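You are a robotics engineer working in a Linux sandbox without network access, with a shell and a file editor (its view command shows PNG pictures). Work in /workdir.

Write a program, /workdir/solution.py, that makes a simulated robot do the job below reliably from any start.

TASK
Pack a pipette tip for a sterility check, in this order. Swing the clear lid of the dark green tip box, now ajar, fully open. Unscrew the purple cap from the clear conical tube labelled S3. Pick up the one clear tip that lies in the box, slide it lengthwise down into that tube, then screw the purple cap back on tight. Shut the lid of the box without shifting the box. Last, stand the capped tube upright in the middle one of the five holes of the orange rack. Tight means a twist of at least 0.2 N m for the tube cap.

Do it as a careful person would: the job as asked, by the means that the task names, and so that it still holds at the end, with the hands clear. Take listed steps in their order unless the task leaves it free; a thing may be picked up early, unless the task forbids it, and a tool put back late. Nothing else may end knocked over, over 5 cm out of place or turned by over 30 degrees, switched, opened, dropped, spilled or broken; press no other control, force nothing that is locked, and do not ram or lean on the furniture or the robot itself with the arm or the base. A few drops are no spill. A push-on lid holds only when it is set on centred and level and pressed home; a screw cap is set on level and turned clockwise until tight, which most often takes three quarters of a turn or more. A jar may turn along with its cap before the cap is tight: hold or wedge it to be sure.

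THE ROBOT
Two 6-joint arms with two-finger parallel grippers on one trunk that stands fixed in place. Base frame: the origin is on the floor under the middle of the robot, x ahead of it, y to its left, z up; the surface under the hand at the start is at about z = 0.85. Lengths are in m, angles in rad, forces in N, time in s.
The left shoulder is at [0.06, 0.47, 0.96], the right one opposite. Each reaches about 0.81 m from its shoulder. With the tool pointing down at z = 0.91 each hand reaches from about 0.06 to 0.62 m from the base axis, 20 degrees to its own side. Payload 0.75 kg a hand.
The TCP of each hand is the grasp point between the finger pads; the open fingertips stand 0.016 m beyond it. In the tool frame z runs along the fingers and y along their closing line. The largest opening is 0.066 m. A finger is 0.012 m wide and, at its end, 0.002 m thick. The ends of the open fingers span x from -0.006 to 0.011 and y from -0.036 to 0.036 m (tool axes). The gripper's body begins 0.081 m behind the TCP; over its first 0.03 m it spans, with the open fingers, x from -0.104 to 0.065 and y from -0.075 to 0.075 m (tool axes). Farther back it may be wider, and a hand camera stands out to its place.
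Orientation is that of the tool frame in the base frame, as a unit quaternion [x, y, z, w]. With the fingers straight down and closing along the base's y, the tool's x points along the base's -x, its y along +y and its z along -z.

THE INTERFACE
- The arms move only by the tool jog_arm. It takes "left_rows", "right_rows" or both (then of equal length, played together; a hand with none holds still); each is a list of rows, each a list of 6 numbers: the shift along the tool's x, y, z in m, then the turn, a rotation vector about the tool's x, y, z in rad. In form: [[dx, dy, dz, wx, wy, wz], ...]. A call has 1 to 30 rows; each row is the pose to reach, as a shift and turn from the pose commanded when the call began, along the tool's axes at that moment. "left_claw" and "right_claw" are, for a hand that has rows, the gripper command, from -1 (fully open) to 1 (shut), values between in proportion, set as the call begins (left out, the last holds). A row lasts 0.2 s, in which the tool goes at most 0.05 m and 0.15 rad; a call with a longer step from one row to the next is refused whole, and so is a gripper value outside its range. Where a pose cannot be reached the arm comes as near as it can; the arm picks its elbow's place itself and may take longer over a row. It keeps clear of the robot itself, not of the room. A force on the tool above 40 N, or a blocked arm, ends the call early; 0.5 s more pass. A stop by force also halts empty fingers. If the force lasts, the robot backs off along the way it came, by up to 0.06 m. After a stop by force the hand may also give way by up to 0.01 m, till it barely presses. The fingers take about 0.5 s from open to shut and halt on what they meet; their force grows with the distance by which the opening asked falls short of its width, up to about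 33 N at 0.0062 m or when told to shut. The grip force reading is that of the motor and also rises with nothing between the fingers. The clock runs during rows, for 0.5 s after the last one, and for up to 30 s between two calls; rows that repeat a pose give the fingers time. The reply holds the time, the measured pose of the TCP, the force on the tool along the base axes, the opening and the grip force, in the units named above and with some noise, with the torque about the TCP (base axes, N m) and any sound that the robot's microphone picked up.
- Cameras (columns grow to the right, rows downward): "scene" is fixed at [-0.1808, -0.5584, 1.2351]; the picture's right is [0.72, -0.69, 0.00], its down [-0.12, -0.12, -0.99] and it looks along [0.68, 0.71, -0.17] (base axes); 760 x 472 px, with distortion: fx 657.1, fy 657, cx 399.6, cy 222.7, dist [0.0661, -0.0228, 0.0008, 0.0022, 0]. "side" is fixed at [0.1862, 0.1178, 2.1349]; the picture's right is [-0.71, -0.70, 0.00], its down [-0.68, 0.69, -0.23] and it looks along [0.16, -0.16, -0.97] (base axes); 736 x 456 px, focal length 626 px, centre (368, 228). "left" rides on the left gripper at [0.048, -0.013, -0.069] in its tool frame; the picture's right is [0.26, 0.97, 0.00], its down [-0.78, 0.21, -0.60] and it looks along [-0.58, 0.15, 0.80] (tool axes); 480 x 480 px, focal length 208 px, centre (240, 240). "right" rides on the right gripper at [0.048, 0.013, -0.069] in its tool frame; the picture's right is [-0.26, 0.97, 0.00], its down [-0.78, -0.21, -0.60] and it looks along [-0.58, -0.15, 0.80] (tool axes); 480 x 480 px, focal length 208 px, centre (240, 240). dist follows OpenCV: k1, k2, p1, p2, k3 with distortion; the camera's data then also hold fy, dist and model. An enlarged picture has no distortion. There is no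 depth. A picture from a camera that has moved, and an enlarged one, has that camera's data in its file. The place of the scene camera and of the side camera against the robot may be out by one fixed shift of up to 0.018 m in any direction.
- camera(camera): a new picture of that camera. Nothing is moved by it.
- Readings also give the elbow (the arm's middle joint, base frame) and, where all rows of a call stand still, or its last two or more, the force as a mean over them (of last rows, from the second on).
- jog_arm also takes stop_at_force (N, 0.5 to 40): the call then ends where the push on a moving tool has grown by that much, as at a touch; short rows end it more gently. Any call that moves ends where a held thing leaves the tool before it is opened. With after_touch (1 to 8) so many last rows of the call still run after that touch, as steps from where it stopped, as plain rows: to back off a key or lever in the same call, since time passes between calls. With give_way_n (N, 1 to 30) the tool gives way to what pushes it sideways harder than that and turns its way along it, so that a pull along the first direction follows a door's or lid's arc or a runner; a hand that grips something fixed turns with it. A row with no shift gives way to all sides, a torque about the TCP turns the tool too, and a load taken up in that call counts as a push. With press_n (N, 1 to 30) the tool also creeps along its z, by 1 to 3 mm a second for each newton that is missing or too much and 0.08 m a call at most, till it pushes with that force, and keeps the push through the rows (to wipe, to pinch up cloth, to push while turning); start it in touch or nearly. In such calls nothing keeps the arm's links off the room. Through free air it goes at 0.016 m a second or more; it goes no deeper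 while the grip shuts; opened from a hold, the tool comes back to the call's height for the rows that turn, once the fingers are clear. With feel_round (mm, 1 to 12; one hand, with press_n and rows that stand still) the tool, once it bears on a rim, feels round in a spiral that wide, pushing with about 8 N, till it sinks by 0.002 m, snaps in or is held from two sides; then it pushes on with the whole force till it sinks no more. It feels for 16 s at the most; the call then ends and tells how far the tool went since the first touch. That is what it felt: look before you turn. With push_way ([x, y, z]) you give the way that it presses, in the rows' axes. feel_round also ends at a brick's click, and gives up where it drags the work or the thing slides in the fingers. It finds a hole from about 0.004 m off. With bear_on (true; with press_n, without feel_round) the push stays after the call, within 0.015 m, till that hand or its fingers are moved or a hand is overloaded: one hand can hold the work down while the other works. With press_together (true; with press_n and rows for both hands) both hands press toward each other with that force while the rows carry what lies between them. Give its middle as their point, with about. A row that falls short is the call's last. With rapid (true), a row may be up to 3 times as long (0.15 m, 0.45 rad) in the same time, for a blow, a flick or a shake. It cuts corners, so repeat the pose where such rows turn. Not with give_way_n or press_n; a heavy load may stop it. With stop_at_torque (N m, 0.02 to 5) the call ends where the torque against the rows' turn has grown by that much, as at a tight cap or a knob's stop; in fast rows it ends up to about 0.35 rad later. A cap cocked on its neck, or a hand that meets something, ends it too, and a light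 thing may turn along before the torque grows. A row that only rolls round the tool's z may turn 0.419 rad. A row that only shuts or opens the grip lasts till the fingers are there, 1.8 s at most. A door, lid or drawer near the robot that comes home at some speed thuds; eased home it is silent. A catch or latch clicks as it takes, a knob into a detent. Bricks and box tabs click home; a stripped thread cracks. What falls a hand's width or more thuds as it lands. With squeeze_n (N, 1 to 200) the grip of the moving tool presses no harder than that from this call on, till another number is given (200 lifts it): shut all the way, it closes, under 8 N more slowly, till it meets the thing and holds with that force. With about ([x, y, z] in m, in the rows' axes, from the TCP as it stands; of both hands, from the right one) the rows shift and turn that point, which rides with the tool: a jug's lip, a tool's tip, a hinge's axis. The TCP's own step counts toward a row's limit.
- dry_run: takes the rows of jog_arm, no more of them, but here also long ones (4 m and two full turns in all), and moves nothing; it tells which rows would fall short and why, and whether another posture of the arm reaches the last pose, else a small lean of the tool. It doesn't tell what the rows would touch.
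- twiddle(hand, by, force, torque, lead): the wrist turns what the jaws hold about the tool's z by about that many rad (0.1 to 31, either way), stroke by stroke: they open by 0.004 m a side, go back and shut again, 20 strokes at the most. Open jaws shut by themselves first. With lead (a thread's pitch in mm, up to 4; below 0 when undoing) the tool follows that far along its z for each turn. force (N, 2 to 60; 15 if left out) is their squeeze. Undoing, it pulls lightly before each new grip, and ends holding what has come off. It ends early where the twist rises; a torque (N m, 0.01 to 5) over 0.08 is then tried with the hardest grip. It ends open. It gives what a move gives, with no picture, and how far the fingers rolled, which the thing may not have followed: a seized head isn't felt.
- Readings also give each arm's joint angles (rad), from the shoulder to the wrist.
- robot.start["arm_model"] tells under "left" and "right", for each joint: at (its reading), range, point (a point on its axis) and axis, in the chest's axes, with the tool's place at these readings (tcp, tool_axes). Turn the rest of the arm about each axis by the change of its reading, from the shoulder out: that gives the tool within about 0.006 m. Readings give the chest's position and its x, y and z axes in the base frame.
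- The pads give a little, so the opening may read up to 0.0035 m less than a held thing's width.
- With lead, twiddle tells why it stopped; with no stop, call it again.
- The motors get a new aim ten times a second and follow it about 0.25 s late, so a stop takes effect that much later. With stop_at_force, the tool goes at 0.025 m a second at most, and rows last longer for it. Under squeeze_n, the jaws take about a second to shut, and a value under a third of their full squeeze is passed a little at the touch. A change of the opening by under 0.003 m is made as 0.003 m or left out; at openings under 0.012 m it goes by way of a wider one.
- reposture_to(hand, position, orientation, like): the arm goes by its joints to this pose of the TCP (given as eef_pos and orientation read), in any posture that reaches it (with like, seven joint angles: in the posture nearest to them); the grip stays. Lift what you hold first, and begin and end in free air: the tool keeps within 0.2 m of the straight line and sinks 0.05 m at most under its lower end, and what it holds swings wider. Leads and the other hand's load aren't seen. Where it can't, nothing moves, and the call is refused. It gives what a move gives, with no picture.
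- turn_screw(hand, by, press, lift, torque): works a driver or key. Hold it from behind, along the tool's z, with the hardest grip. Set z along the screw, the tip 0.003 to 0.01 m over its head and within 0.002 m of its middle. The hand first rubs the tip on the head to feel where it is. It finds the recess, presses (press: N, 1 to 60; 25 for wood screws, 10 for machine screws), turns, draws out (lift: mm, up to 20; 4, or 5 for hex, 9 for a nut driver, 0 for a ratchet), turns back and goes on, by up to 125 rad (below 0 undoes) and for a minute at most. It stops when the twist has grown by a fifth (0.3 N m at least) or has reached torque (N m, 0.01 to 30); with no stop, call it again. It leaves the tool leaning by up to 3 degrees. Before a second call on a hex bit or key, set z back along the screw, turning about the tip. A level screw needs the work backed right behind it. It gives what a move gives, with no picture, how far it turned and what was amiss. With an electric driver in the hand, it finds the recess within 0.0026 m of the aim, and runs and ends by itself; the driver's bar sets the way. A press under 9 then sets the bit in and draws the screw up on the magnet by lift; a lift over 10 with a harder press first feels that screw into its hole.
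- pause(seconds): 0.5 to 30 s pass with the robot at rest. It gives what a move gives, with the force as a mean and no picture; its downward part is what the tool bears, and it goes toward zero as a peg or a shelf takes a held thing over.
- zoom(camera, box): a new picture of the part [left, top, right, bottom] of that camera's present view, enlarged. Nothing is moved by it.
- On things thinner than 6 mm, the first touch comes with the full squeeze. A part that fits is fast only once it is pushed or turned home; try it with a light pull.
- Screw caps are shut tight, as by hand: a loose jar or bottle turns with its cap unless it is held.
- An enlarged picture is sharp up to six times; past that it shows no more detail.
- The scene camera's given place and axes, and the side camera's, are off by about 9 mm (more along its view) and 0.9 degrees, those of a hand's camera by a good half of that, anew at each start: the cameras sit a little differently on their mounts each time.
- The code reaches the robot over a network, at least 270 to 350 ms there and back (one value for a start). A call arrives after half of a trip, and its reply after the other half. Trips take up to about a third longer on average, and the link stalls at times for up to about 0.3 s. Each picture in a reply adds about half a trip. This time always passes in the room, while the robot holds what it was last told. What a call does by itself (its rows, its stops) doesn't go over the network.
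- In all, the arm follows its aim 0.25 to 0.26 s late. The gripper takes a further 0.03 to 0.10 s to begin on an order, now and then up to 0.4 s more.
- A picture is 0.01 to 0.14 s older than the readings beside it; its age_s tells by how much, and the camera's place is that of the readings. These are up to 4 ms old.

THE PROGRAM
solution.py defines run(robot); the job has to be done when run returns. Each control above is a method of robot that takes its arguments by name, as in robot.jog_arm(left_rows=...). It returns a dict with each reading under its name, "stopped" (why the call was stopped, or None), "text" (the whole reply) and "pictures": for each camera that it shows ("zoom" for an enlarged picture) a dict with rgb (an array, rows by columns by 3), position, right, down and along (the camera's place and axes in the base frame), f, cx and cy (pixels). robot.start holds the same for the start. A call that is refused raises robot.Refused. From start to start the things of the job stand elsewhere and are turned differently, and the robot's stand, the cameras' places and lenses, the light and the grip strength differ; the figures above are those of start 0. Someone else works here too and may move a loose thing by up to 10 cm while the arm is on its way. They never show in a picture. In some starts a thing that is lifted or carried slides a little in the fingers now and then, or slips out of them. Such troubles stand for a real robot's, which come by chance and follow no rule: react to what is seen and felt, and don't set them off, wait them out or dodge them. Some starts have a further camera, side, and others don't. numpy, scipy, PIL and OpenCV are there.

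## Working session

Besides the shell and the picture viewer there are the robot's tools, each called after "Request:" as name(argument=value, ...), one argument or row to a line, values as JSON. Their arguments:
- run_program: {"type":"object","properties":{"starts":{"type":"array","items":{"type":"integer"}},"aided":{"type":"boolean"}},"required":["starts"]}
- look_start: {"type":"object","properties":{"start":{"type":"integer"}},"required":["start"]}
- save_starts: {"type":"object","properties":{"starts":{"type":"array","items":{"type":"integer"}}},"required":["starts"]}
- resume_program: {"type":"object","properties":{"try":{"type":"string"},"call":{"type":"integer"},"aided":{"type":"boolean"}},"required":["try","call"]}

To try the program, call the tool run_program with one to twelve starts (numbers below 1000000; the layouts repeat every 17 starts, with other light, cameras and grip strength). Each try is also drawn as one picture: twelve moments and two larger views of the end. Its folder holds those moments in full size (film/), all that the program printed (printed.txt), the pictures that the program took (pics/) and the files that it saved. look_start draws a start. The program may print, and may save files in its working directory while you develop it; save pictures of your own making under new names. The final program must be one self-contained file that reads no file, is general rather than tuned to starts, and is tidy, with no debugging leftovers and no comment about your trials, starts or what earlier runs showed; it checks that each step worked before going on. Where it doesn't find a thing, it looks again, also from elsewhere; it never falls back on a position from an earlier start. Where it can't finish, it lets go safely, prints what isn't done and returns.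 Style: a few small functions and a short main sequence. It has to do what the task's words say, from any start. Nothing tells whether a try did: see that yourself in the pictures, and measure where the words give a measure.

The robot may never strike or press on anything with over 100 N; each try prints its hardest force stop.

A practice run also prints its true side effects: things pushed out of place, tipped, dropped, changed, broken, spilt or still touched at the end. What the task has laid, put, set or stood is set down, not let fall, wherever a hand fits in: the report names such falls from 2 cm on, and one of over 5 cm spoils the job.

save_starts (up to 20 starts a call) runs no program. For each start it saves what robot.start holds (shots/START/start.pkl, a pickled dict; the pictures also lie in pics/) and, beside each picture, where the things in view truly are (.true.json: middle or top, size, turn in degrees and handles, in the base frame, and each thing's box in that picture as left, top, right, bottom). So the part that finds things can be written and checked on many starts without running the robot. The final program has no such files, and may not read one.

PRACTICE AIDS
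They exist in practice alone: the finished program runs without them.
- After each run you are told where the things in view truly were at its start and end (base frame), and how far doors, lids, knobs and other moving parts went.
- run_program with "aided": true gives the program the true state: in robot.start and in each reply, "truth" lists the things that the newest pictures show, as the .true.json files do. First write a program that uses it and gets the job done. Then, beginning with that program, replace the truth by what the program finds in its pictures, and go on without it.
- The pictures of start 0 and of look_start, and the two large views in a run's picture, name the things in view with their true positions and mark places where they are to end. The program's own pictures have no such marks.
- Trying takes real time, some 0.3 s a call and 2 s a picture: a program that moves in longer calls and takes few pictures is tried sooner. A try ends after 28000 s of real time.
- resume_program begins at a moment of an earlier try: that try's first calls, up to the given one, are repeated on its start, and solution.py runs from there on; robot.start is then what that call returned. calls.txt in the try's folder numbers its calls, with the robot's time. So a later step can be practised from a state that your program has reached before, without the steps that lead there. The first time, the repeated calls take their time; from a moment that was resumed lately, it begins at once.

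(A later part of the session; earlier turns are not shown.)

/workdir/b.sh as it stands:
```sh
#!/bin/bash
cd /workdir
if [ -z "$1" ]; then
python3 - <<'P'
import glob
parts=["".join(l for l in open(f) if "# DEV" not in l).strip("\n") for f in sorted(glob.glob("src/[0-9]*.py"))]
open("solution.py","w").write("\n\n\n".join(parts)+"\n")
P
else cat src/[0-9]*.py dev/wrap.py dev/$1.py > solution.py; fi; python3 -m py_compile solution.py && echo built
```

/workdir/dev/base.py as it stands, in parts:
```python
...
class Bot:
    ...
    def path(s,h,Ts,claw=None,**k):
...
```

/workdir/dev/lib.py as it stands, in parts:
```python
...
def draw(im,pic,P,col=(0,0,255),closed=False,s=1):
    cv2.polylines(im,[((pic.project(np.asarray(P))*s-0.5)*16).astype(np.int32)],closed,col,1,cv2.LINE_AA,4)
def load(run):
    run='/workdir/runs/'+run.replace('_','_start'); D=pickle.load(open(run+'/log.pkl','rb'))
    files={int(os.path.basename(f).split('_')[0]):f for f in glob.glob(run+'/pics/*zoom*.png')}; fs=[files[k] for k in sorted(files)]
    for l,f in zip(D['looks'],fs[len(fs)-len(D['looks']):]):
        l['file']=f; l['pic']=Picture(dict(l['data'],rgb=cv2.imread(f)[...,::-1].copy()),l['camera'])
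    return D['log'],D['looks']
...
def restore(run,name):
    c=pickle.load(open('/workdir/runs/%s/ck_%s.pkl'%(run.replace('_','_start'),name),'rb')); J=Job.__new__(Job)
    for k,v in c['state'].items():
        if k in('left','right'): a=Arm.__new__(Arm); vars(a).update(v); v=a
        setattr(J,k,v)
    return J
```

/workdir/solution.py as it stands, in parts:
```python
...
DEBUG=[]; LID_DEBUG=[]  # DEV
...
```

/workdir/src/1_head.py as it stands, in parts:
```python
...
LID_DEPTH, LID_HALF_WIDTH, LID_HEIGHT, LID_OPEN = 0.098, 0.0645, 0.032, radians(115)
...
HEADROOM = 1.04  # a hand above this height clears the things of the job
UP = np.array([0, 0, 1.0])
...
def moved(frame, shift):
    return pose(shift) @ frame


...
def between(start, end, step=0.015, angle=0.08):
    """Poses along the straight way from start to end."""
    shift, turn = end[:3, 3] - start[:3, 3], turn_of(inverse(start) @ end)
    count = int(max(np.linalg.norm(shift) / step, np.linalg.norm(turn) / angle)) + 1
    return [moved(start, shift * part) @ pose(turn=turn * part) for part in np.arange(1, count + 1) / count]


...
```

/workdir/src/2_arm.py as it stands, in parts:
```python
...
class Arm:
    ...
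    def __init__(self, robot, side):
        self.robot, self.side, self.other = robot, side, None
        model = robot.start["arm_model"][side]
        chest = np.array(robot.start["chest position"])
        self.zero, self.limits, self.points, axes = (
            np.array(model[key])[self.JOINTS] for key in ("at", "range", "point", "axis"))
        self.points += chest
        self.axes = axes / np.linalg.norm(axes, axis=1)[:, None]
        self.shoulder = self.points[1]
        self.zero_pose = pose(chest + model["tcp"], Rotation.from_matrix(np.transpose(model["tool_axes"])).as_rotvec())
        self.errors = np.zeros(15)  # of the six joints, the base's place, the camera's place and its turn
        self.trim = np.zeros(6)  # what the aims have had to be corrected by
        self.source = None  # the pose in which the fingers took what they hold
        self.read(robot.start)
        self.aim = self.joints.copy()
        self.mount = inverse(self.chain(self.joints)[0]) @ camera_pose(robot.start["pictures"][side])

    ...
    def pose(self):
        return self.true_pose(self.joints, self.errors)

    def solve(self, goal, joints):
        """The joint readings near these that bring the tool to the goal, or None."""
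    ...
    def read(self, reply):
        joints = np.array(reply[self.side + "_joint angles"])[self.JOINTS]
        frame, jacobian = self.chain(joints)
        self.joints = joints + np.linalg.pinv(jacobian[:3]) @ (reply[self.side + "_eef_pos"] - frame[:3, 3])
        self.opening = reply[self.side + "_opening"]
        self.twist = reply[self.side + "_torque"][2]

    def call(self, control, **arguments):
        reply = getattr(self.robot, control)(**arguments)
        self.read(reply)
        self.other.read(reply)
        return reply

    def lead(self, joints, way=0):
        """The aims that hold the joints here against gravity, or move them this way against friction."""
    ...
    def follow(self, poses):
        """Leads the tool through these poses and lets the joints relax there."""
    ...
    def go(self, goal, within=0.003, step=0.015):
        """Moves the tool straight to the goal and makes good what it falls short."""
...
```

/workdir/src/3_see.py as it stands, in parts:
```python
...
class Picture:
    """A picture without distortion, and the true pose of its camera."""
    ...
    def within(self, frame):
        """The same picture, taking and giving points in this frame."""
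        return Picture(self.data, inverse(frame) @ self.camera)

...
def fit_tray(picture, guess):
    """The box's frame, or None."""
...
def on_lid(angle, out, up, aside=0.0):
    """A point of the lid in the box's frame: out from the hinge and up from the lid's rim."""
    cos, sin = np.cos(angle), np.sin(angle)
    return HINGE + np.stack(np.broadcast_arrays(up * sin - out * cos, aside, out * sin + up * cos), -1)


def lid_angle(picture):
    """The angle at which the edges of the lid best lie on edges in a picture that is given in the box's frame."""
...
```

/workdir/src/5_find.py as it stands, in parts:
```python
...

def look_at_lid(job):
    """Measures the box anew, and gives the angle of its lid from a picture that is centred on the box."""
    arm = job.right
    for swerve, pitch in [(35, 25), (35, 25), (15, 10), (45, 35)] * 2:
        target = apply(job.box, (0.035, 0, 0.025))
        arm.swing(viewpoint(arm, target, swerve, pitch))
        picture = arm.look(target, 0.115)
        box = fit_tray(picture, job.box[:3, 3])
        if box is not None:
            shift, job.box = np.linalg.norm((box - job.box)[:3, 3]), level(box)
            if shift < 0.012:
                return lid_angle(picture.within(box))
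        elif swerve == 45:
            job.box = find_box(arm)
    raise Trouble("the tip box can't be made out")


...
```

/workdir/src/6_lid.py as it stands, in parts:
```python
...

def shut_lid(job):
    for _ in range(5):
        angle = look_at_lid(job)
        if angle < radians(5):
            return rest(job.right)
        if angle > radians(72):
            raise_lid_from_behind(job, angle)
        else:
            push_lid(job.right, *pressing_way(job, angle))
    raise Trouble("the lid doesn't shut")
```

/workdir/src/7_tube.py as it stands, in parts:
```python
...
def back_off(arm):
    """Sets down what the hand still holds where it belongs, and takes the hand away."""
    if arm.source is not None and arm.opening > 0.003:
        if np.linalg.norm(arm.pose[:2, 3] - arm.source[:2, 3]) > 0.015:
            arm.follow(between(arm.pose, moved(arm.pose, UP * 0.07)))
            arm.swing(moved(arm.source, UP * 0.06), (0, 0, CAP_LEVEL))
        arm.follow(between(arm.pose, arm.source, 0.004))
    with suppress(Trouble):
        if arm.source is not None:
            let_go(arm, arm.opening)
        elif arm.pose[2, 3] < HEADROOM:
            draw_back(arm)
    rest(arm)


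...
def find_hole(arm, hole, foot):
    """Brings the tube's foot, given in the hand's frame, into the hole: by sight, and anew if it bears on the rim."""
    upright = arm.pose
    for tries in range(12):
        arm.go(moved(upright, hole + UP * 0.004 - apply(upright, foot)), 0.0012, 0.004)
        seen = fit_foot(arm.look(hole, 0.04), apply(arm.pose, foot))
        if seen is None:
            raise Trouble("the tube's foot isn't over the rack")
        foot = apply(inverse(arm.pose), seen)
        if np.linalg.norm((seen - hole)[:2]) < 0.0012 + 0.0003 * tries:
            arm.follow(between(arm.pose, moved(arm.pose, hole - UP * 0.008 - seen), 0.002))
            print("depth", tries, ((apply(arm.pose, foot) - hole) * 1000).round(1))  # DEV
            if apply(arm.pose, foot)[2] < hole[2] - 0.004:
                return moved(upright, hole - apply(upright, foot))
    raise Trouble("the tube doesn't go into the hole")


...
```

```bash
cd /workdir/dev && python3 - <<'E'
from lib import *
log,looks=load('027_476')
for e in log[-14:]:
    n,name,k,r=e
    if name=='follow': print(n,'follow',np.degrees(r['q']).round(1),r['miss'].round(1))
    else: print(n,name,{a:r[a] for a in r if a in('left_eef_pos','left_opening','stopped','why')})
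J=restore('027_476','shut_lid'); print(np.degrees(J.left.limits).round())
l=looks[-1]; print(l['tool'].round(3), np.degrees(l['joints']).round(1))
a=J.left
for dz in (0.01,0.03,0.05,0.07): 
    q=a.solve(moved(l['tool'],UP*dz),l['joints']); print(dz,None if q is None else np.degrees(q).round(1))
E
```

```text
414 follow [41.1 35.6 45.3  0.1 80.8  0.9] [-0.8 -0.  -0.7]
415 zoom {'stopped': None}
416 jog_arm {'stopped': None, 'left_eef_pos': [0.5017, 0.0854, 1.0231], 'left_opening': 0.0333}
416 follow [41.  35.7 46.   0.1 79.2  0.7] [-0.1  0.2  7.2]
417 reposture_to {'stopped': None, 'left_eef_pos': [0.5018, 0.0854, 1.0233], 'left_opening': 0.0333}
418 jog_arm {'stopped': None, 'left_eef_pos': [0.5018, 0.0854, 1.0234], 'left_opening': 0.0333}
419 reposture_to {'stopped': None, 'left_eef_pos': [0.5018, 0.0854, 1.0234], 'left_opening': 0.0333}
420 jog_arm {'stopped': None, 'left_eef_pos': [0.5018, 0.0854, 1.0234], 'left_opening': 0.0333}
421 reposture_to {'stopped': None, 'left_eef_pos': [0.5018, 0.0854, 1.0234], 'left_opening': 0.0333}
422 jog_arm {'stopped': None, 'left_eef_pos': [0.5019, 0.0854, 1.0234], 'left_opening': 0.0333}
423 reposture_to {'stopped': None, 'left_eef_pos': [0.5019, 0.0854, 1.0234], 'left_opening': 0.0333}
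424 jog_arm {'stopped': None, 'left_eef_pos': [0.5019, 0.0855, 1.0234], 'left_opening': 0.0333}
425 reposture_to {'stopped': None, 'left_eef_pos': [0.5019, 0.0855, 1.0234], 'left_opening': 0.0333}
426 jog_arm {'stopped': None, 'left_eef_pos': [0.5019, 0.0855, 1.0234], 'left_opening': 0.0333}
[[-175.  175.]
 [-104.   70.]
 [   2.  178.]
 [-175.  175.]
 [-105.  126.]
 [-175.  175.]]
[[-0.721  0.654  0.227  0.497]
 [ 0.624  0.756 -0.195  0.091]
 [-0.3    0.001 -0.954  1.026]
 [ 0.     0.     0.     1.   ]] [41.1 35.6 45.3  0.1 80.8  0.9]
0.01 [41.1 36.2 42.3  0.1 83.2  0.9]
0.03 [41.1 38.1 34.9  0.1 88.7  0.9]
0.05 [41.1 42.5 22.7  0.1 96.5  0.9]
0.07 None
```

```bash
cd /workdir; grep -h "depth\|rack" runs/023_start201/printed.txt runs/023_start405/printed.txt; echo; grep -h "depth" runs/025_*/printed.txt runs/026_*/printed.txt | sed 's/.*depth/depth/' | sort | awk '{print $2}' | uniq -c; cd dev; cat > t35.py <<'E'
from lib import *
import glob
rows=[]
for d in sorted(glob.glob('/workdir/runs/02[3-7]_*')):
    run=os.path.basename(d).replace('start','')
    try: log,looks=load(run)
    except Exception as e: continue
    L=[l for l in looks if 'look_at_lid' in l['tag'] and 'shut_lid' in l['tag']]
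    out=[]
    for l in L:
        box=fit_tray(l['pic'],l['job']['box'][:3,3])
        if box is None: continue
        a=lid_angle(l['pic'].within(box)); out.append(round(float(np.degrees(a)),1))
        if a<radians(20): rows.append((run,l['n'],l['pic'].within(box)))
    print(run,out)
pickle.dump([(r,n,p.data,p.camera) for r,n,p in rows],open('/tmp/shut.pkl','wb'))
E
python3 t35.py
```

```text
=276 =284 =331 rack again [0.62 0.1 ]
depth 3 [ 3.1 -3.3  0.4]
depth 5 [ 3.6 -3.5  0.3]
depth 6 [ 3.8 -0.9  0.4]
depth 7 [ 4.1 -2.2  0.4]
depth 8 [ 4.  -2.   0.7]
depth 10 [ -0.6  -1.  -10.1]
stand_tube_in_rack: the cap isn't where it was
rack again [0.81 0.1 ]
depth 0 [ 0.7  0.1 -6.9]
=286 =294 =340 rack again [0.55 0.1 ]
depth 2 [ 2.9 -1.5  0.2]
depth 3 [ 4.1 -2.9  0.7]
depth 4 [ 3.1 -2.5  0.3]
depth 5 [ 4.7 -2.4  0.7]
depth 7 [ 2.4 -2.1  0.5]
depth 8 [ 4.1 -2.1  0.4]
depth 9 [ 2.9 -2.8  0.9]
depth 10 [4.4 0.1 0.7]
depth 11 [ 3.5 -2.5  0.8]
stand_tube_in_rack: the tube doesn't go into the hole
rack again [0.55 0.11]
depth 0 [-2.1 -0.4 -8.3]

     11 0
      8 1
      2 2
023_201 [114.0, 62.5, 1.0]
023_405 [115.0, 61.0, 0.5]
023_406 [114.5, 64.5, -4.0]
023_410 [114.5, 63.0, 2.5]
023_415 [113.5, 63.5, 2.0]
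023_416 [114.5, 63.0, 2.5]
023_417 [113.5, 64.0, 1.5]
023_418 [114.0, 62.0, 2.0]
023_419 [114.0, 64.0, 2.5]
023_420 [114.0, 63.0, 2.0]
023_421 [114.0, 60.5, 3.0]
023_422 [114.5, 62.5, 1.0]
024_423 [113.5, 64.5, 13.0, 13.0, 13.0, 113.5, 63.0, 13.0, 12.5, 12.5, 113.5, 63.0, 12.0, 12.0, 12.0, 114.0, 114.0]
024_424 [114.0, 114.5, 66.5, 13.0, 13.0, 13.5, 114.0, 64.0, 13.0, 12.5, 12.5, 114.0, 66.0, 17.5, 12.5, 11.5, 114.0, 63.5, 12.5, 12.0, 12.5]
024_426 [114.5, 62.5, 13.0, 13.0, 13.0, 114.0, 64.0, 12.5, 12.5, 12.0, 114.0, 61.5, 12.0, 12.0, 12.0, 113.5, 113.5]
024_428 [113.5, 63.5, 12.5, 12.5, 12.5, 113.5, 65.0, 12.0, 12.0, 12.0, 113.5, 67.0, 16.5, 16.5, 17.0, 114.0, 63.5, 11.5, 11.5, 11.5, 114.0]
024_431 [114.5, 64.0, 13.0, 12.5, 13.0, 114.0, 64.5, 11.5, 12.0, 11.5]
024_433 [113.5, 63.5, 12.5, 13.0, 12.5, 114.0, 64.5, 12.5, 13.0, 12.5, 113.5, 65.0, 16.5, 16.5, 16.5, 113.5, 63.5, 12.0, 12.5, 12.0, 114.0, 62.5, 11.5, 12.0, 12.0]
024_435 [114.5, 61.0, 13.5, 13.5, 13.5, 113.5, 61.0, 13.0, 13.0, 13.0, 114.0, 62.0, 12.5, 12.0, 13.5, 114.0, 61.5, 12.5, 12.5, 12.5, 114.0, 61.0, 12.0, 11.5, 11.5]
024_439 [113.5, 63.0, 15.0, 15.0, 15.0, 114.0, 61.5, 14.0, 13.0, 15.0]
025_440 [113.5, 63.5, 2.0]
025_441 [114.0, 64.0, -3.5]
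025_442 [114.0, 63.5, 1.0]
025_443 [114.0, 63.5, -3.5]
025_444 [113.5, 65.5, 2.5]
025_445 [114.0, 64.0, 2.0]
025_446 [114.0, 62.5, 1.5]
025_447 [113.5, 62.5, 2.5]
025_448 [113.5, 64.0, -3.0]
025_449 [114.5, 63.5, 3.5]
025_456 [114.0, 62.5, 0.5]
025_473 [113.5, 62.5, 1.0]
026_402 [114.0, 62.5, -6.0]
026_450 []
026_451 [113.5, 113.5, 64.0, 2.5]
026_452 [113.5, 63.5, 0.5]
026_454 [114.0, 63.0, 2.0]
026_455 [111.0, 114.0, 63.5, 3.5]
026_457 [114.5, 114.0, 63.5, 1.5]
026_458 [6.5, 114.0, 65.0, 2.0]
026_460 [113.5, 63.0, 2.5]
026_462 [113.5, 64.0, -4.0]
027_454 [114.0, 114.0, 65.0, 2.5]
027_474 [5.0, 113.5, 63.0, 1.5]
027_475 [113.5, 114.0, 64.5, 1.5]
027_476 [114.0, 114.0, 65.5, 2.5]
027_477 [114.5, 113.5, 62.5, -4.0]
027_478 [114.0, 64.0, -3.5]
027_479 [113.5, 64.0, 6.0, 6.0, 6.0, 6.0, 6.0, 5.5, 6.0, 6.0, 6.0, 6.0, 5.5, 1.5]
027_480 [114.0, 114.5, 62.5, -4.0]
```

```bash
cd /workdir/dev; grep -h "lid" ../runs/024_start423/printed.txt | head -5; cat > t36.py <<'E'
from lib import *
D=pickle.load(open('/tmp/shut.pkl','rb'))
sel=[d for d in D if (d[0],) in [('027_479',),('026_402',),('025_449',),('025_456',)]]
seen=set(); ims=[]
for r,n,data,cam in sel:
    if r in seen: continue
    seen.add(r); p=Picture(data,cam); a=lid_angle(p); s=LID_DEBUG[-1]
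    print(r,n,np.degrees(a),(s[:50:2]*100).round().astype(int))
    im=cv2.resize(p.rgb[...,::-1],None,fx=1.5,fy=1.5,interpolation=cv2.INTER_CUBIC); im0=im.copy()
    h=LID_HALF_WIDTH
    for up in (0,LID_HEIGHT): draw(im,p,[on_lid(0,o,up,y) for o,y in((0,-h),(LID_DEPTH,-h),(LID_DEPTH,h),(0,h))],closed=True,s=1.5)
    ims+=[im0,im] if len(ims)<4 else [im0]
print([i.shape for i in ims])
im=np.vstack([np.hstack(ims[:2]),np.hstack(ims[2:4])]); cv2.imwrite('/workdir/v/a.png',im)
E
python3 t36.py
```

```text
=71 cycles: the lid doesn't shut
cycles: the lid doesn't shut
cycles: the lid doesn't shut
025_449 324 3.5 [32 35 35 38 40 41 41 42 41 36 38 38 38 45 41 37 33 29 29 29 30 30 29 29 28]
025_456 362 0.5 [29 29 29 32 32 34 37 42 47 46 47 49 43 41 39 38 36 37 34 33 34 32 31 31 30]
026_402 390 -6.000000000000001 [34 35 38 42 43 41 42 41 40 35 40 42 40 41 38 38 37 36 34 32 31 30 28 27 20]
027_479 326 6.000000000000001 [22 26 29 29 33 37 37 38 35 32 37 39 37 38 35 39 42 37 34 31 29 32 27 23 22]
[(720, 720, 3), (720, 720, 3), (720, 720, 3), (720, 720, 3), (720, 720, 3), (720, 720, 3)]
```

View /workdir/v/a.png

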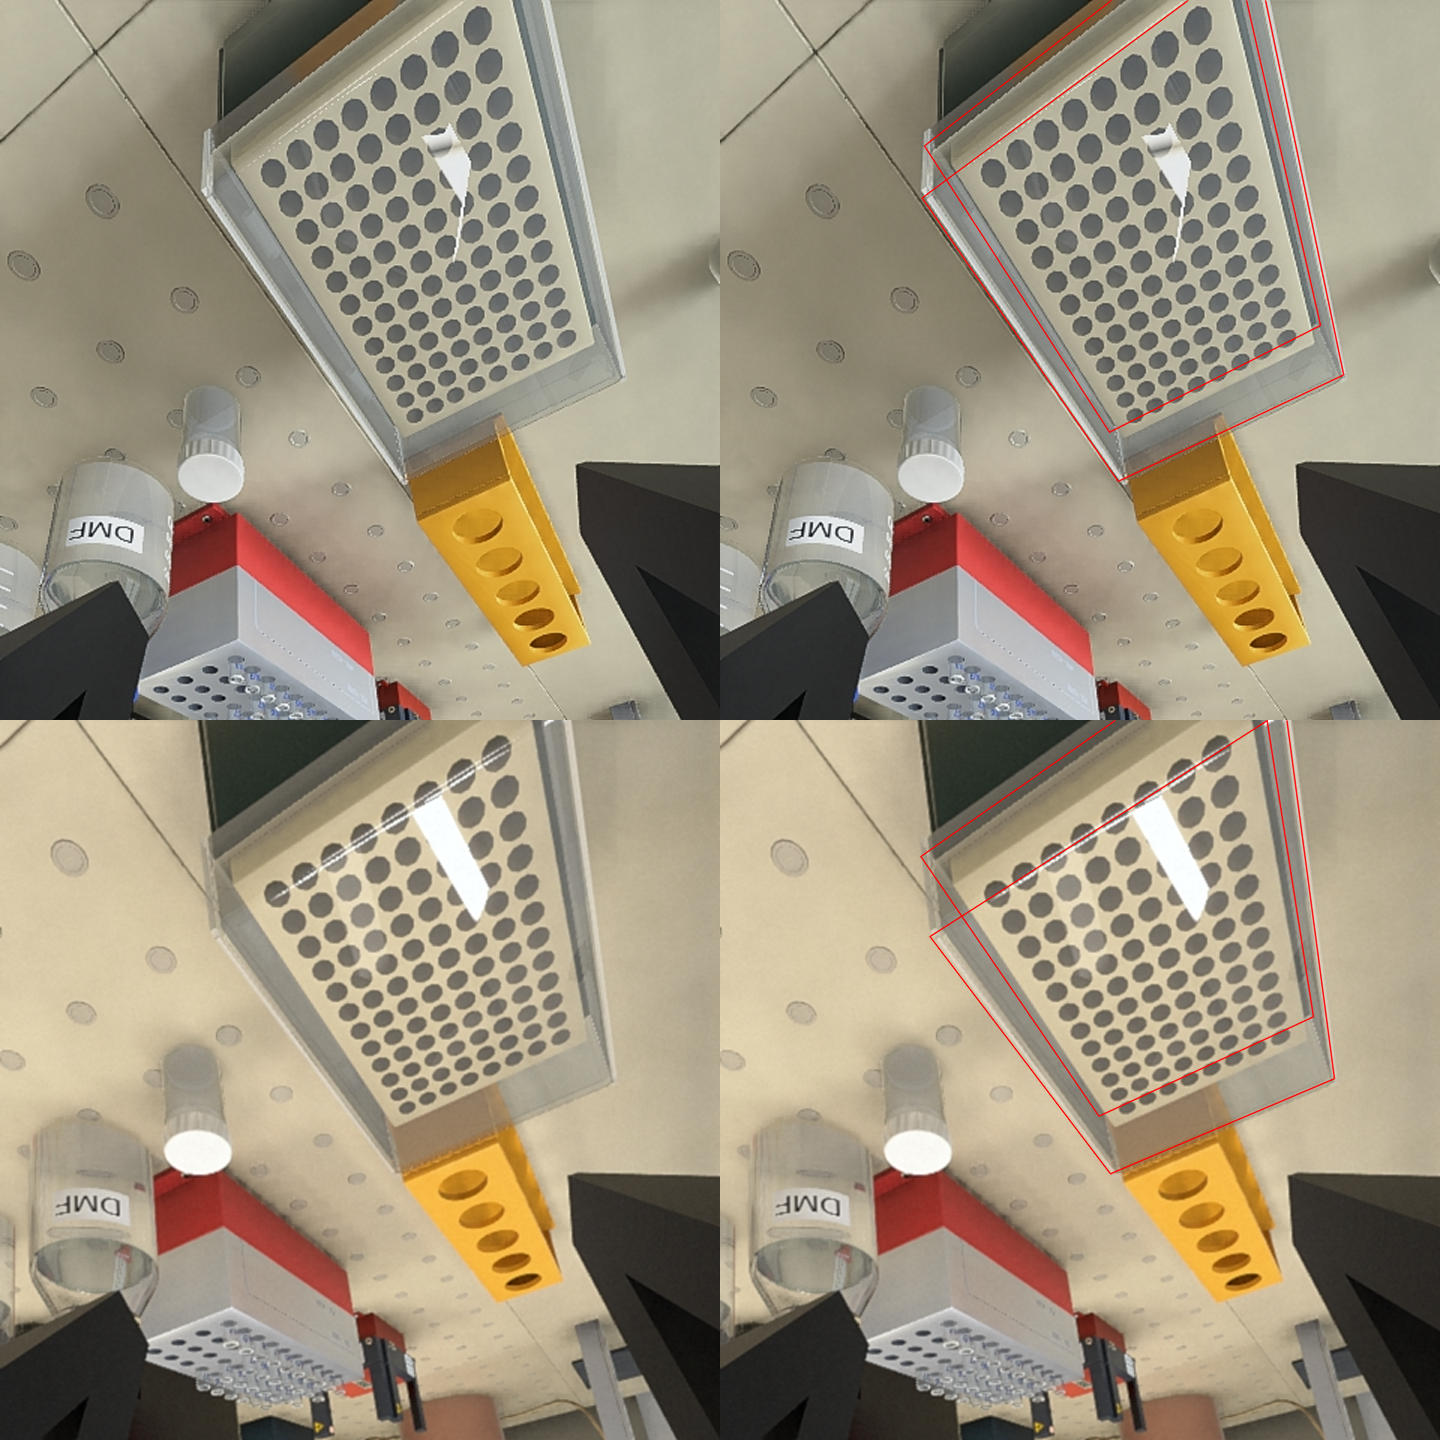

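```bash
cd /workdir/dev; cat > t37.py <<'E'
from lib import *
import glob
for d in sorted(glob.glob('/workdir/runs/02[3-7]_*')):
    run=os.path.basename(d).replace('start','')
    try: D=pickle.load(open(d+'/log.pkl','rb'))
    except Exception as e: continue
    log,looks=D['log'],D['looks']
    L=[l['n'] for l in looks if 'look_at_lid' in l['tag']]
    ev=[(n,[x for x in r['text'].split('\n') if 'heard' in x][0],[a for a in r if 'hear' in a or 'sound' in a]) for n,name,k,r in log if 'text' in r and 'heard' in r['text']]
    print(run,L[-6:],[(n,t[7:]) for n,t,a in ev][-6:], ev[0][2] if ev else '')
E
python3 t37.py | cut -c1-220
```

```text
023_201 [61, 75, 193, 287, 313, 328] [(321, 'click')] ['heard']
023_405 [65, 79, 200, 297, 322, 337] [(330, 'click')] ['heard']
023_406 [74, 88, 188, 285, 311, 324] [(317, 'click')] ['heard']
023_410 [69, 83, 198, 293, 317, 330] [(323, 'click')] ['heard']
023_415 [70, 84, 187, 283, 306, 319] [(312, 'click')] ['heard']
023_416 [80, 94, 209, 307, 331, 344] [(337, 'click')] ['heard']
023_417 [75, 89, 205, 296, 320, 333] [(326, 'click')] ['heard']
023_418 [73, 87, 212, 314, 339, 352] [(345, 'click')] ['heard']
023_419 [71, 85, 199, 293, 318, 331] [(324, 'click')] ['heard']
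023_420 [62, 76, 191, 286, 310, 323] [(316, 'click')] ['heard']
023_421 [70, 84, 202, 297, 321, 334] [(327, 'click')] ['heard']
023_422 [62, 76, 192, 286, 312, 325] [(318, 'click')] ['heard']
024_423 [415, 429, 442, 447, 456, 461] [] 
024_424 [483, 488, 513, 526, 539, 552] [] 
024_426 [419, 433, 448, 453, 462, 467] [] 
024_428 [511, 524, 542, 556, 569, 574] [] 
024_431 [253, 270, 283, 296, 314, 331] [] 
024_433 [550, 555, 583, 596, 611, 624] [] 
024_435 [547, 552, 579, 592, 605, 619] [] 
024_439 [256, 270, 283, 301, 319, 336] [] 
025_440 [92, 107, 210, 306, 333, 346] [(339, 'click')] ['heard']
025_441 [74, 88, 209, 316, 340, 353] [(346, 'click')] ['heard']
025_442 [74, 88, 205, 313, 338, 351] [(344, 'click')] ['heard']
025_443 [74, 88, 197, 291, 317, 332] [(325, 'click')] ['heard']
025_444 [67, 81, 198, 295, 322, 335] [(328, 'click')] ['heard']
025_445 [70, 84, 199, 293, 318, 331] [(324, 'click')] ['heard']
025_446 [67, 81, 199, 307, 335, 348] [(341, 'click')] ['heard']
025_447 [67, 81, 198, 294, 318, 331] [(324, 'click')] ['heard']
025_448 [77, 92, 196, 299, 324, 337] [(330, 'click')] ['heard']
025_449 [79, 93, 191, 287, 310, 324] [(317, 'click')] ['heard']
025_456 [80, 94, 211, 324, 349, 362] [(355, 'click')] ['heard']
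025_473 [64, 79, 203, 309, 333, 350] [(343, 'click')] ['heard']
026_402 [93, 107, 220, 354, 377, 390] [(287, 'thud'), (383, 'click')] ['heard']
026_450 [80, 83, 84, 87, 101, 214] [(268, 'thud')] ['heard']
026_451 [370, 371, 372, 375, 400, 414] [(407, 'click')] ['heard']
026_452 [91, 106, 224, 335, 358, 371] [(364, 'click')] ['heard']
026_454 [352, 355, 356, 359, 387, 400] [(393, 'click')] ['heard']
026_455 [321, 324, 325, 328, 352, 365] [(358, 'click')] ['heard']
026_457 [297, 300, 301, 304, 331, 344] [(337, 'click')] ['heard']
026_458 [196, 223, 329, 342, 366, 379] [(372, 'click')] ['heard']
026_460 [327, 330, 331, 334, 361, 375] [(252, 'thud'), (368, 'click')] ['heard']
026_462 [78, 92, 245, 363, 389, 402] [(395, 'click')] ['heard']
027_454 [85, 189, 289, 292, 316, 329] [(322, 'click')] ['heard']
027_474 [106, 194, 290, 293, 321, 334] [(327, 'click')] ['heard']
027_475 [84, 186, 281, 284, 308, 321] [(314, 'click')] ['heard']
027_476 [92, 196, 291, 294, 320, 333] [(326, 'click')] ['heard']
027_477 [84, 172, 265, 268, 292, 305] [(298, 'click')] ['heard']
027_478 [70, 85, 185, 281, 305, 318] [(311, 'click')] ['heard']
027_479 [409, 422, 440, 453, 466, 479] [(319, 'click')] ['heard']
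027_480 [92, 194, 287, 290, 314, 327] [(320, 'click')] ['heard']
```

```bash
cd /workdir && python3 - <<'E'
import glob,pickle
D=pickle.load(open('runs/027_start479/log.pkl','rb'))
print({repr(r.get('heard','<none>')) for n,name,k,r in D['log']})
R=[
('''        self.source = None  # the pose in which the fingers took what they hold
''','''        self.source = None  # the pose in which the fingers took what they hold
        self.clicked = False  # whether a move of this arm has made a catch take
'''),
('''        self.other.read(reply)
        return reply
''','''        self.other.read(reply)
        self.clicked |= "click" in str(reply.get("heard"))
        return reply
'''),
('''def shut_lid(job):
    for _ in range(5):
        angle = look_at_lid(job)
        if angle < radians(5):
''','''def shut_lid(job):
    """The picture tells the last few degrees poorly; the click of the catch tells them."""
    for _ in range(5):
        angle = look_at_lid(job)
        if angle < radians(10 if job.right.clicked else 3):
'''),
('''            arm.follow(between(arm.pose, moved(arm.pose, UP * 0.07)))
''','''            lift = np.clip(HEADROOM + 0.01 - arm.pose[2, 3], 0.02, 0.07)
            arm.follow(between(arm.pose, moved(arm.pose, UP * lift)))
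'''),
('''    for tries in range(12):
        arm.go(moved(upright''','''    for tries in range(6):
        arm.go(moved(upright'''),
]
for a,b in R:
    hit=0
    for f in glob.glob('src/*.py'):
        s=open(f).read()
        if a in s: hit+=1; open(f,'w').write(s.replace(a,b))
    assert hit==1,a
E
./b.sh x11
```

```text
{"'click'", "'<none>'"}
built
```

Request:
run_program(
  starts=[476,479,481,482,483],
  aided=true,
)

```text
start 476: the program ran to its end; ended at 773 s after 439 calls; force stops 0; side effects: none; picture: runs/028_start476/film.png
truly, at the start (base frame, m): tip box lid middle [0.437, -0.15, 0.972], turned to 29.8 degrees (shut 0.0, open 115.0); sample tube middle [0.369, -0.018, 0.906], turned -96.0 degrees; fresh pipette tip middle [0.399, -0.194, 0.943], turned 8.0 degrees; tube rack hole 3 top [0.463, 0.11, 0.854], turned -90.0 degrees; tube cap middle [0.369, -0.018, 0.96], turned -96.0 degrees; tip box middle [0.42, -0.15, 0.895], turned -90.0 degrees; pipette plunger middle [0.59, -0.45, 1.096], slid to -0.0 (shut 0.0, open 0.014); dispensing stand middle [0.41, 0.725, 0.98], turned -90.0 degrees; sample pot cap middle [0.569, -0.096, 0.901], turned -90.0 degrees; hand pipette middle [0.59, -0.45, 0.985], turned -90.0 degrees; sample pot middle [0.569, -0.096, 0.877], turned -90.0 degrees
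truly, at the end (base frame, m): tip box lid middle [0.42, -0.15, 0.95], turned to -0.0 degrees (shut 0.0, open 115.0); sample tube middle [0.462, 0.111, 0.91], turned -99.0 degrees; fresh pipette tip middle [0.459, 0.11, 0.904], turned 6.0 degrees; tube rack hole 3 top [0.463, 0.11, 0.854], turned -90.0 degrees; pipette plunger middle [0.59, -0.45, 1.096], slid to -0.0 (shut 0.0, open 0.014); hand pipette middle [0.59, -0.45, 0.985], turned -90.0 degrees; tip box middle [0.421, -0.15, 0.895], turned -90.0 degrees; tube cap middle [0.462, 0.111, 0.964], turned -13.0 degrees; pipette stand middle [0.59, -0.45, 0.959], turned -90.0 degrees
truly, parts that move: tip box lid turns from 0 (shut) to 115 (open) degrees: 29.8 at the start, -0 to 115 on the way, -0 at the end; pipette plunger slides from 0 (shut) to 14 (open) mm: -0 at the start, -0 to -0 on the way, -0 at the end
box again [ 0.1 -0.1 -0.1]
=74 [box [-14.  15.   0.]] =97 =136 =196 swing -3.0000000000000004 =238 poke [-0.2  0.4 -0.2] shift [ 3.  -4.2] poke [-0.4 -0.  -4.7] tight 12 [0.04 0.26 0.29 0.39]
=290 =298 [box [-19.   4.   0.]] =344 rack [0.76 0.09] [176.4 126.7   2.3]
[rack [23. -9.  0.]] depth 1 [ 2.7 -2.3 -0.5]
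depth 3 [ 2.  -2.5 -0.6]
depth 4 [ 0.7 -1.4 -0.4]
depth 5 [ 1.1 -0.4 -0.4]
stand_tube_in_rack: the tube doesn't go into the hole
rack [0.75 0.11] [178.3 111.7   5. ]
depth 0 [-0.3 -0.4 -5.5]
rack [0.67 0.11] [ 1.2 -1.   0.4]
=435

start 479: the program ran to its end; ended at 727 s after 407 calls; force stops 0; side effects: none; picture: runs/028_start479/film.png
truly, at the start (base frame, m): tip box lid middle [0.437, -0.2, 0.972], turned to 29.8 degrees (shut 0.0, open 115.0); sample tube middle [0.306, -0.045, 0.906], turned 123.0 degrees; fresh pipette tip middle [0.399, -0.244, 0.943], turned 8.0 degrees; tube rack hole 3 top [0.463, 0.06, 0.854], turned -90.0 degrees; tube cap middle [0.306, -0.045, 0.96], turned 123.0 degrees; tip box middle [0.42, -0.2, 0.895], turned -90.0 degrees; dispensing stand middle [0.41, 0.675, 0.98], turned -90.0 degrees; sample pot cap middle [0.569, -0.146, 0.901], turned -90.0 degrees; sample pot middle [0.569, -0.146, 0.877], turned -90.0 degrees; glass vial middle [0.62, -0.061, 0.943], turned -77.0 degrees; tube rack middle [0.463, 0.06, 0.877], turned -90.0 degrees; glass vial middle [0.62, -0.045, 0.943], turned -64.0 degrees; hand pipette middle [0.59, -0.5, 0.985], turned -90.0 degrees; glass vial middle [0.62, -0.029, 0.943], turned -101.0 degrees; glass vial middle [0.62, -0.013, 0.943], turned -88.0 degrees; carboy cap middle [0.705, 0.667, 1.034], turned -90.0 degrees
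truly, at the end (base frame, m): tip box lid middle [0.42, -0.201, 0.95], turned to -0.0 degrees (shut 0.0, open 115.0); sample tube middle [0.464, 0.06, 0.91], turned 138.0 degrees; fresh pipette tip middle [0.467, 0.062, 0.904], turned 38.0 degrees; tube rack hole 3 top [0.463, 0.06, 0.854], turned -90.0 degrees; pipette plunger middle [0.59, -0.5, 1.096], slid to -0.0 (shut 0.0, open 0.014); tip box middle [0.421, -0.201, 0.895], turned -90.0 degrees; hand pipette middle [0.59, -0.5, 0.985], turned -90.0 degrees; dispensing stand middle [0.41, 0.675, 0.98], turned -90.0 degrees; pipette stand middle [0.59, -0.5, 0.959], turned -90.0 degrees; tube cap middle [0.464, 0.06, 0.964], turned -116.0 degrees
truly, parts that move: tip box lid turns from 0 (shut) to 115 (open) degrees: 29.8 at the start, -0 to 115 on the way, -0 at the end; pipette plunger slides from 0 (shut) to 14 (open) mm: -0 at the start, -0 to -0 on the way, -0 at the end
box again [ 0.4 -0.2 -0.3]
=68 [box [15. -5.  0.]] =91 =110 =168 swing 2.0 =210 poke [ 0.6  0.5 -1.5] shift [ 2.2 -3.8] poke [ 0.4  0.1 -4.5] tight 11 [0.05 0.01 0.22 0.44]
=264 =272 [box [6. 7. 0.]] =316 rack [0.86 0.1 ] [156.5 104.7   0.7]
[rack [ 27. -46.   0.]] depth 1 [ 2.1 -3.7 -0.5]
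depth 3 [ 3.1 -2.5 -0.2]
stand_tube_in_rack: the tube's foot isn't over the rack
rack [0.87 0.1 ] [156.7 102.8   3.2]
depth 0 [ 0.2 -0.7 -8. ]
rack [0.74 0.1 ] [-1.2  0.1  0.7]
=403

start 481: the program ran to its end; ended at 823 s after 455 calls; force stops 0; side effects: none; picture: runs/028_start481/film.png
truly, at the start (base frame, m): tip box lid middle [0.487, -0.15, 0.972], turned to 29.8 degrees (shut 0.0, open 115.0); sample tube middle [0.378, -0.077, 0.906], turned 87.0 degrees; fresh pipette tip middle [0.449, -0.194, 0.943], turned 8.0 degrees; tube rack hole 3 top [0.513, 0.11, 0.854], turned -90.0 degrees; tube cap middle [0.378, -0.077, 0.96], turned 87.0 degrees; tip box middle [0.47, -0.15, 0.895], turned -90.0 degrees; tube rack middle [0.513, 0.11, 0.877], turned -90.0 degrees; pipette plunger middle [0.64, -0.45, 1.096], slid to -0.0 (shut 0.0, open 0.014); hand pipette middle [0.64, -0.45, 0.985], turned -90.0 degrees; glass vial middle [0.67, 0.07, 0.943], turned -62.0 degrees; glass vial middle [0.67, 0.086, 0.943], turned -99.0 degrees; glass vial middle [0.67, 0.053, 0.943], turned -75.0 degrees; glass vial middle [0.67, 0.102, 0.943], turned -86.0 degrees; glass vial middle [0.67, 0.037, 0.943], turned -88.0 degrees; glass vial middle [0.67, 0.118, 0.943], turned -73.0 degrees; glass vial middle [0.67, 0.021, 0.943], turned -101.0 degrees
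truly, at the end (base frame, m): tip box lid middle [0.471, -0.15, 0.95], turned to -0.0 degrees (shut 0.0, open 115.0); sample tube middle [0.512, 0.11, 0.91], turned 96.0 degrees; fresh pipette tip middle [0.509, 0.11, 0.904], turned 37.0 degrees; tube rack hole 3 top [0.513, 0.109, 0.854], turned -90.0 degrees; pipette plunger middle [0.64, -0.45, 1.096], slid to -0.0 (shut 0.0, open 0.014); hand pipette middle [0.64, -0.45, 0.985], turned -90.0 degrees; tip box middle [0.472, -0.15, 0.895], turned -91.0 degrees; tube cap middle [0.512, 0.11, 0.964], turned -150.0 degrees
truly, parts that move: tip box lid turns from 0 (shut) to 115 (open) degrees: 29.8 at the start, -0 to 115 on the way, -0 at the end; pipette plunger slides from 0 (shut) to 14 (open) mm: -0 at the start, -0 to -0 on the way, -0 at the end; tip drawer slides from 0 (shut) to 380 (open) mm: 0 at the start, 0 to 0 on the way, 0 at the end
box again [-0.  -0.1 -0.1]
=71 [box [ 12. -50.   0.]] =94 =128 =183 swing -2.5 =224 poke [ 0.9  0.5 -1.4] shift [ 2.2 -4.6] poke [ 0.3  0.1 -4.1] tight 11 [0.08 0.03 0.32 0.43]
=276 =284 [box [ 52. -14.   0.]] =331 rack [0.97 0.13] [171.4 187.1   2.4]
[rack [ 8. 13.  0.]] depth 0 [ 1.2 -1.3  0.1]
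depth 1 [ 1.1 -2.1  0. ]
depth 2 [ 2.1 -0.8  0.1]
depth 3 [ 2.6 -1.   0. ]
depth 4 [ 0.7 -1.9  0.3]
depth 5 [ 1.8 -0.8  0.1]
stand_tube_in_rack: the tube doesn't go into the hole
rack [1.   0.13] [172.9 -12.2   4.6]
depth 1 [-1.   1.1 -9.9]
rack [0.85 0.12] [1.6 0.2 0.9]
=451

start 482: the program ran to its end; ended at 784 s after 433 calls; force stops 0; side effects: none; picture: runs/028_start482/film.png
truly, at the start (base frame, m): tip box lid middle [0.437, -0.15, 0.972], turned to 29.8 degrees (shut 0.0, open 115.0); sample tube middle [0.274, -0.096, 0.906], turned 168.0 degrees; fresh pipette tip middle [0.399, -0.194, 0.943], turned 8.0 degrees; tube rack hole 3 top [0.463, 0.11, 0.854], turned -90.0 degrees; tube cap middle [0.274, -0.096, 0.96], turned 168.0 degrees; tip box middle [0.42, -0.15, 0.895], turned -90.0 degrees; dispensing stand middle [0.41, 0.725, 0.98], turned -90.0 degrees; pipette plunger middle [0.59, -0.45, 1.096], slid to -0.0 (shut 0.0, open 0.014); sample pot cap middle [0.569, -0.096, 0.901], turned -90.0 degrees; hand pipette middle [0.59, -0.45, 0.985], turned -90.0 degrees; sample pot middle [0.569, -0.096, 0.877], turned -90.0 degrees
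truly, at the end (base frame, m): tip box lid middle [0.421, -0.151, 0.95], turned to -0.0 degrees (shut 0.0, open 115.0); sample tube middle [0.464, 0.108, 0.91], turned 155.0 degrees; fresh pipette tip middle [0.462, 0.108, 0.904], turned 19.0 degrees; tube rack hole 3 top [0.464, 0.109, 0.854], turned -90.0 degrees; pipette plunger middle [0.59, -0.45, 1.096], slid to -0.0 (shut 0.0, open 0.014); hand pipette middle [0.59, -0.45, 0.985], turned -90.0 degrees; tip box middle [0.422, -0.151, 0.895], turned -90.0 degrees; tube cap middle [0.464, 0.108, 0.964], turned -88.0 degrees; pipette stand middle [0.59, -0.45, 0.959], turned -90.0 degrees
truly, parts that move: tip box lid turns from 0 (shut) to 115 (open) degrees: 29.8 at the start, -0 to 115 on the way, -0 at the end; pipette plunger slides from 0 (shut) to 14 (open) mm: -0 at the start, -0 to -0 on the way, -0 at the end; tip drawer slides from 0 (shut) to 380 (open) mm: 0 at the start, 0 to 0 on the way, 0 at the end
box again [ 0.1 -0.2  0.2]
=67 [box [  1. -13.   0.]] =90 =112 =169 swing -2.5 =213 poke [ 0.4  1.  -1.4] shift [ 1.8 -3. ] poke [ 0.8  0.1 -4.4] tight 12 [0.02 0.21 0.24 0.38]
=263 =271 [box [ 9. -2.  0.]] =316 rack [0.82 0.09] [189.1 208.6   2.1]
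[rack [ -3. -47.   0.]] depth 0 [ 2.6 -1.4  0. ]
depth 2 [ 0.6 -1.1  0.4]
depth 3 [ 1.3 -2.5  0.4]
depth 5 [ 2.6 -3.   0.3]
stand_tube_in_rack: the tube doesn't go into the hole
rack [0.85 0.09] [188.8  46.9   5.1]
depth 0 [ 1.7 -1.1 -6.6]
rack [0.71 0.09] [-0.9  0.6  0.1]
=429

start 483: the program ran to its end; ended at 730 s after 406 calls; force stops 0; side effects: none; picture: runs/028_start483/film.png
truly, at the start (base frame, m): tip box lid middle [0.437, -0.15, 0.972], turned to 29.8 degrees (shut 0.0, open 115.0); sample tube middle [0.296, -0.028, 0.906], turned 105.0 degrees; fresh pipette tip middle [0.399, -0.194, 0.943], turned 8.0 degrees; tube rack hole 3 top [0.463, 0.11, 0.854], turned -90.0 degrees; tube cap middle [0.296, -0.028, 0.96], turned 105.0 degrees; tip box middle [0.42, -0.15, 0.895], turned -90.0 degrees; pipette plunger middle [0.59, -0.45, 1.096], slid to -0.0 (shut 0.0, open 0.014); dispensing stand middle [0.41, 0.725, 0.98], turned -90.0 degrees; sample pot cap middle [0.569, -0.096, 0.901], turned -90.0 degrees; hand pipette middle [0.59, -0.45, 0.985], turned -90.0 degrees; sample pot middle [0.569, -0.096, 0.877], turned -90.0 degrees
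truly, at the end (base frame, m): tip box lid middle [0.42, -0.15, 0.95], turned to -0.0 degrees (shut 0.0, open 115.0); sample tube middle [0.464, 0.109, 0.91], turned 87.0 degrees; fresh pipette tip middle [0.462, 0.107, 0.904], turned 8.0 degrees; tube rack hole 3 top [0.463, 0.11, 0.854], turned -90.0 degrees; pipette plunger middle [0.59, -0.45, 1.096], slid to -0.0 (shut 0.0, open 0.014); hand pipette middle [0.59, -0.45, 0.985], turned -90.0 degrees; tip box middle [0.42, -0.15, 0.895], turned -91.0 degrees; tube cap middle [0.464, 0.109, 0.964], turned -162.0 degrees; pipette stand middle [0.59, -0.45, 0.959], turned -90.0 degrees
truly, parts that move: tip box lid turns from 0 (shut) to 115 (open) degrees: 29.8 at the start, -0 to 115 on the way, -0 at the end; pipette plunger slides from 0 (shut) to 14 (open) mm: -0 at the start, -0 to -0 on the way, -0 at the end
box again [-0.3  0.2  0.6]
=67 [box [20.  1.  0.]] =91 =108 =166 swing 0.0 =209 poke [ 0.5  0.7 -1.1] shift [ 3.  -3.8] poke [ 0.7 -0.4 -4.3] tight 12 [-0.    0.26  0.3   0.38]
=261 =269 [box [31. -5.  0.]] =314 rack [0.99 0.08] [175.1 135.9   3.8]
[rack [-17.   2.   0.]] depth 1 [ 2.1 -0.8  0.7]
depth 3 [ 1.4 -2.4  0.5]
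depth 4 [ 3.2 -2.9  0.6]
stand_tube_in_rack: the tube doesn't go into the hole
rack [1.   0.08] [175.1 122.8   5. ]
depth 0 [-1.2  0.8 -7. ]
rack [0.9 0.1] [-1.7  1.6  0.7]
=402
```

```bash
cd /workdir && cp -r src old/src_028 && ./b.sh && cp solution.py old/final_029.py && grep -c "DEV\|DEBUG" solution.py; awk 'length>120' solution.py; python3 - <<'E'
import random
random.seed(7); L=list(range(17)); random.shuffle(L); L+=[14,1,5,3,4,15,0]
S=[17*random.randrange(60,58000)+l for l in L]; print(S[:12],[s%17 for s in S[:12]]); print(S[12:],[s%17 for s in S[12:]])
E
```

```text
built
0
[78849, 269146, 102081, 614955, 473984, 66870, 922231, 631001, 138946, 249741, 703604, 700044] [3, 2, 13, 14, 7, 9, 15, 12, 5, 11, 8, 1]
[650539, 69954, 643983, 653382, 442962, 56267, 247317, 52909, 621200, 957444, 149394, 323663] [0, 16, 6, 4, 10, 14, 1, 5, 3, 4, 15, 0]
```

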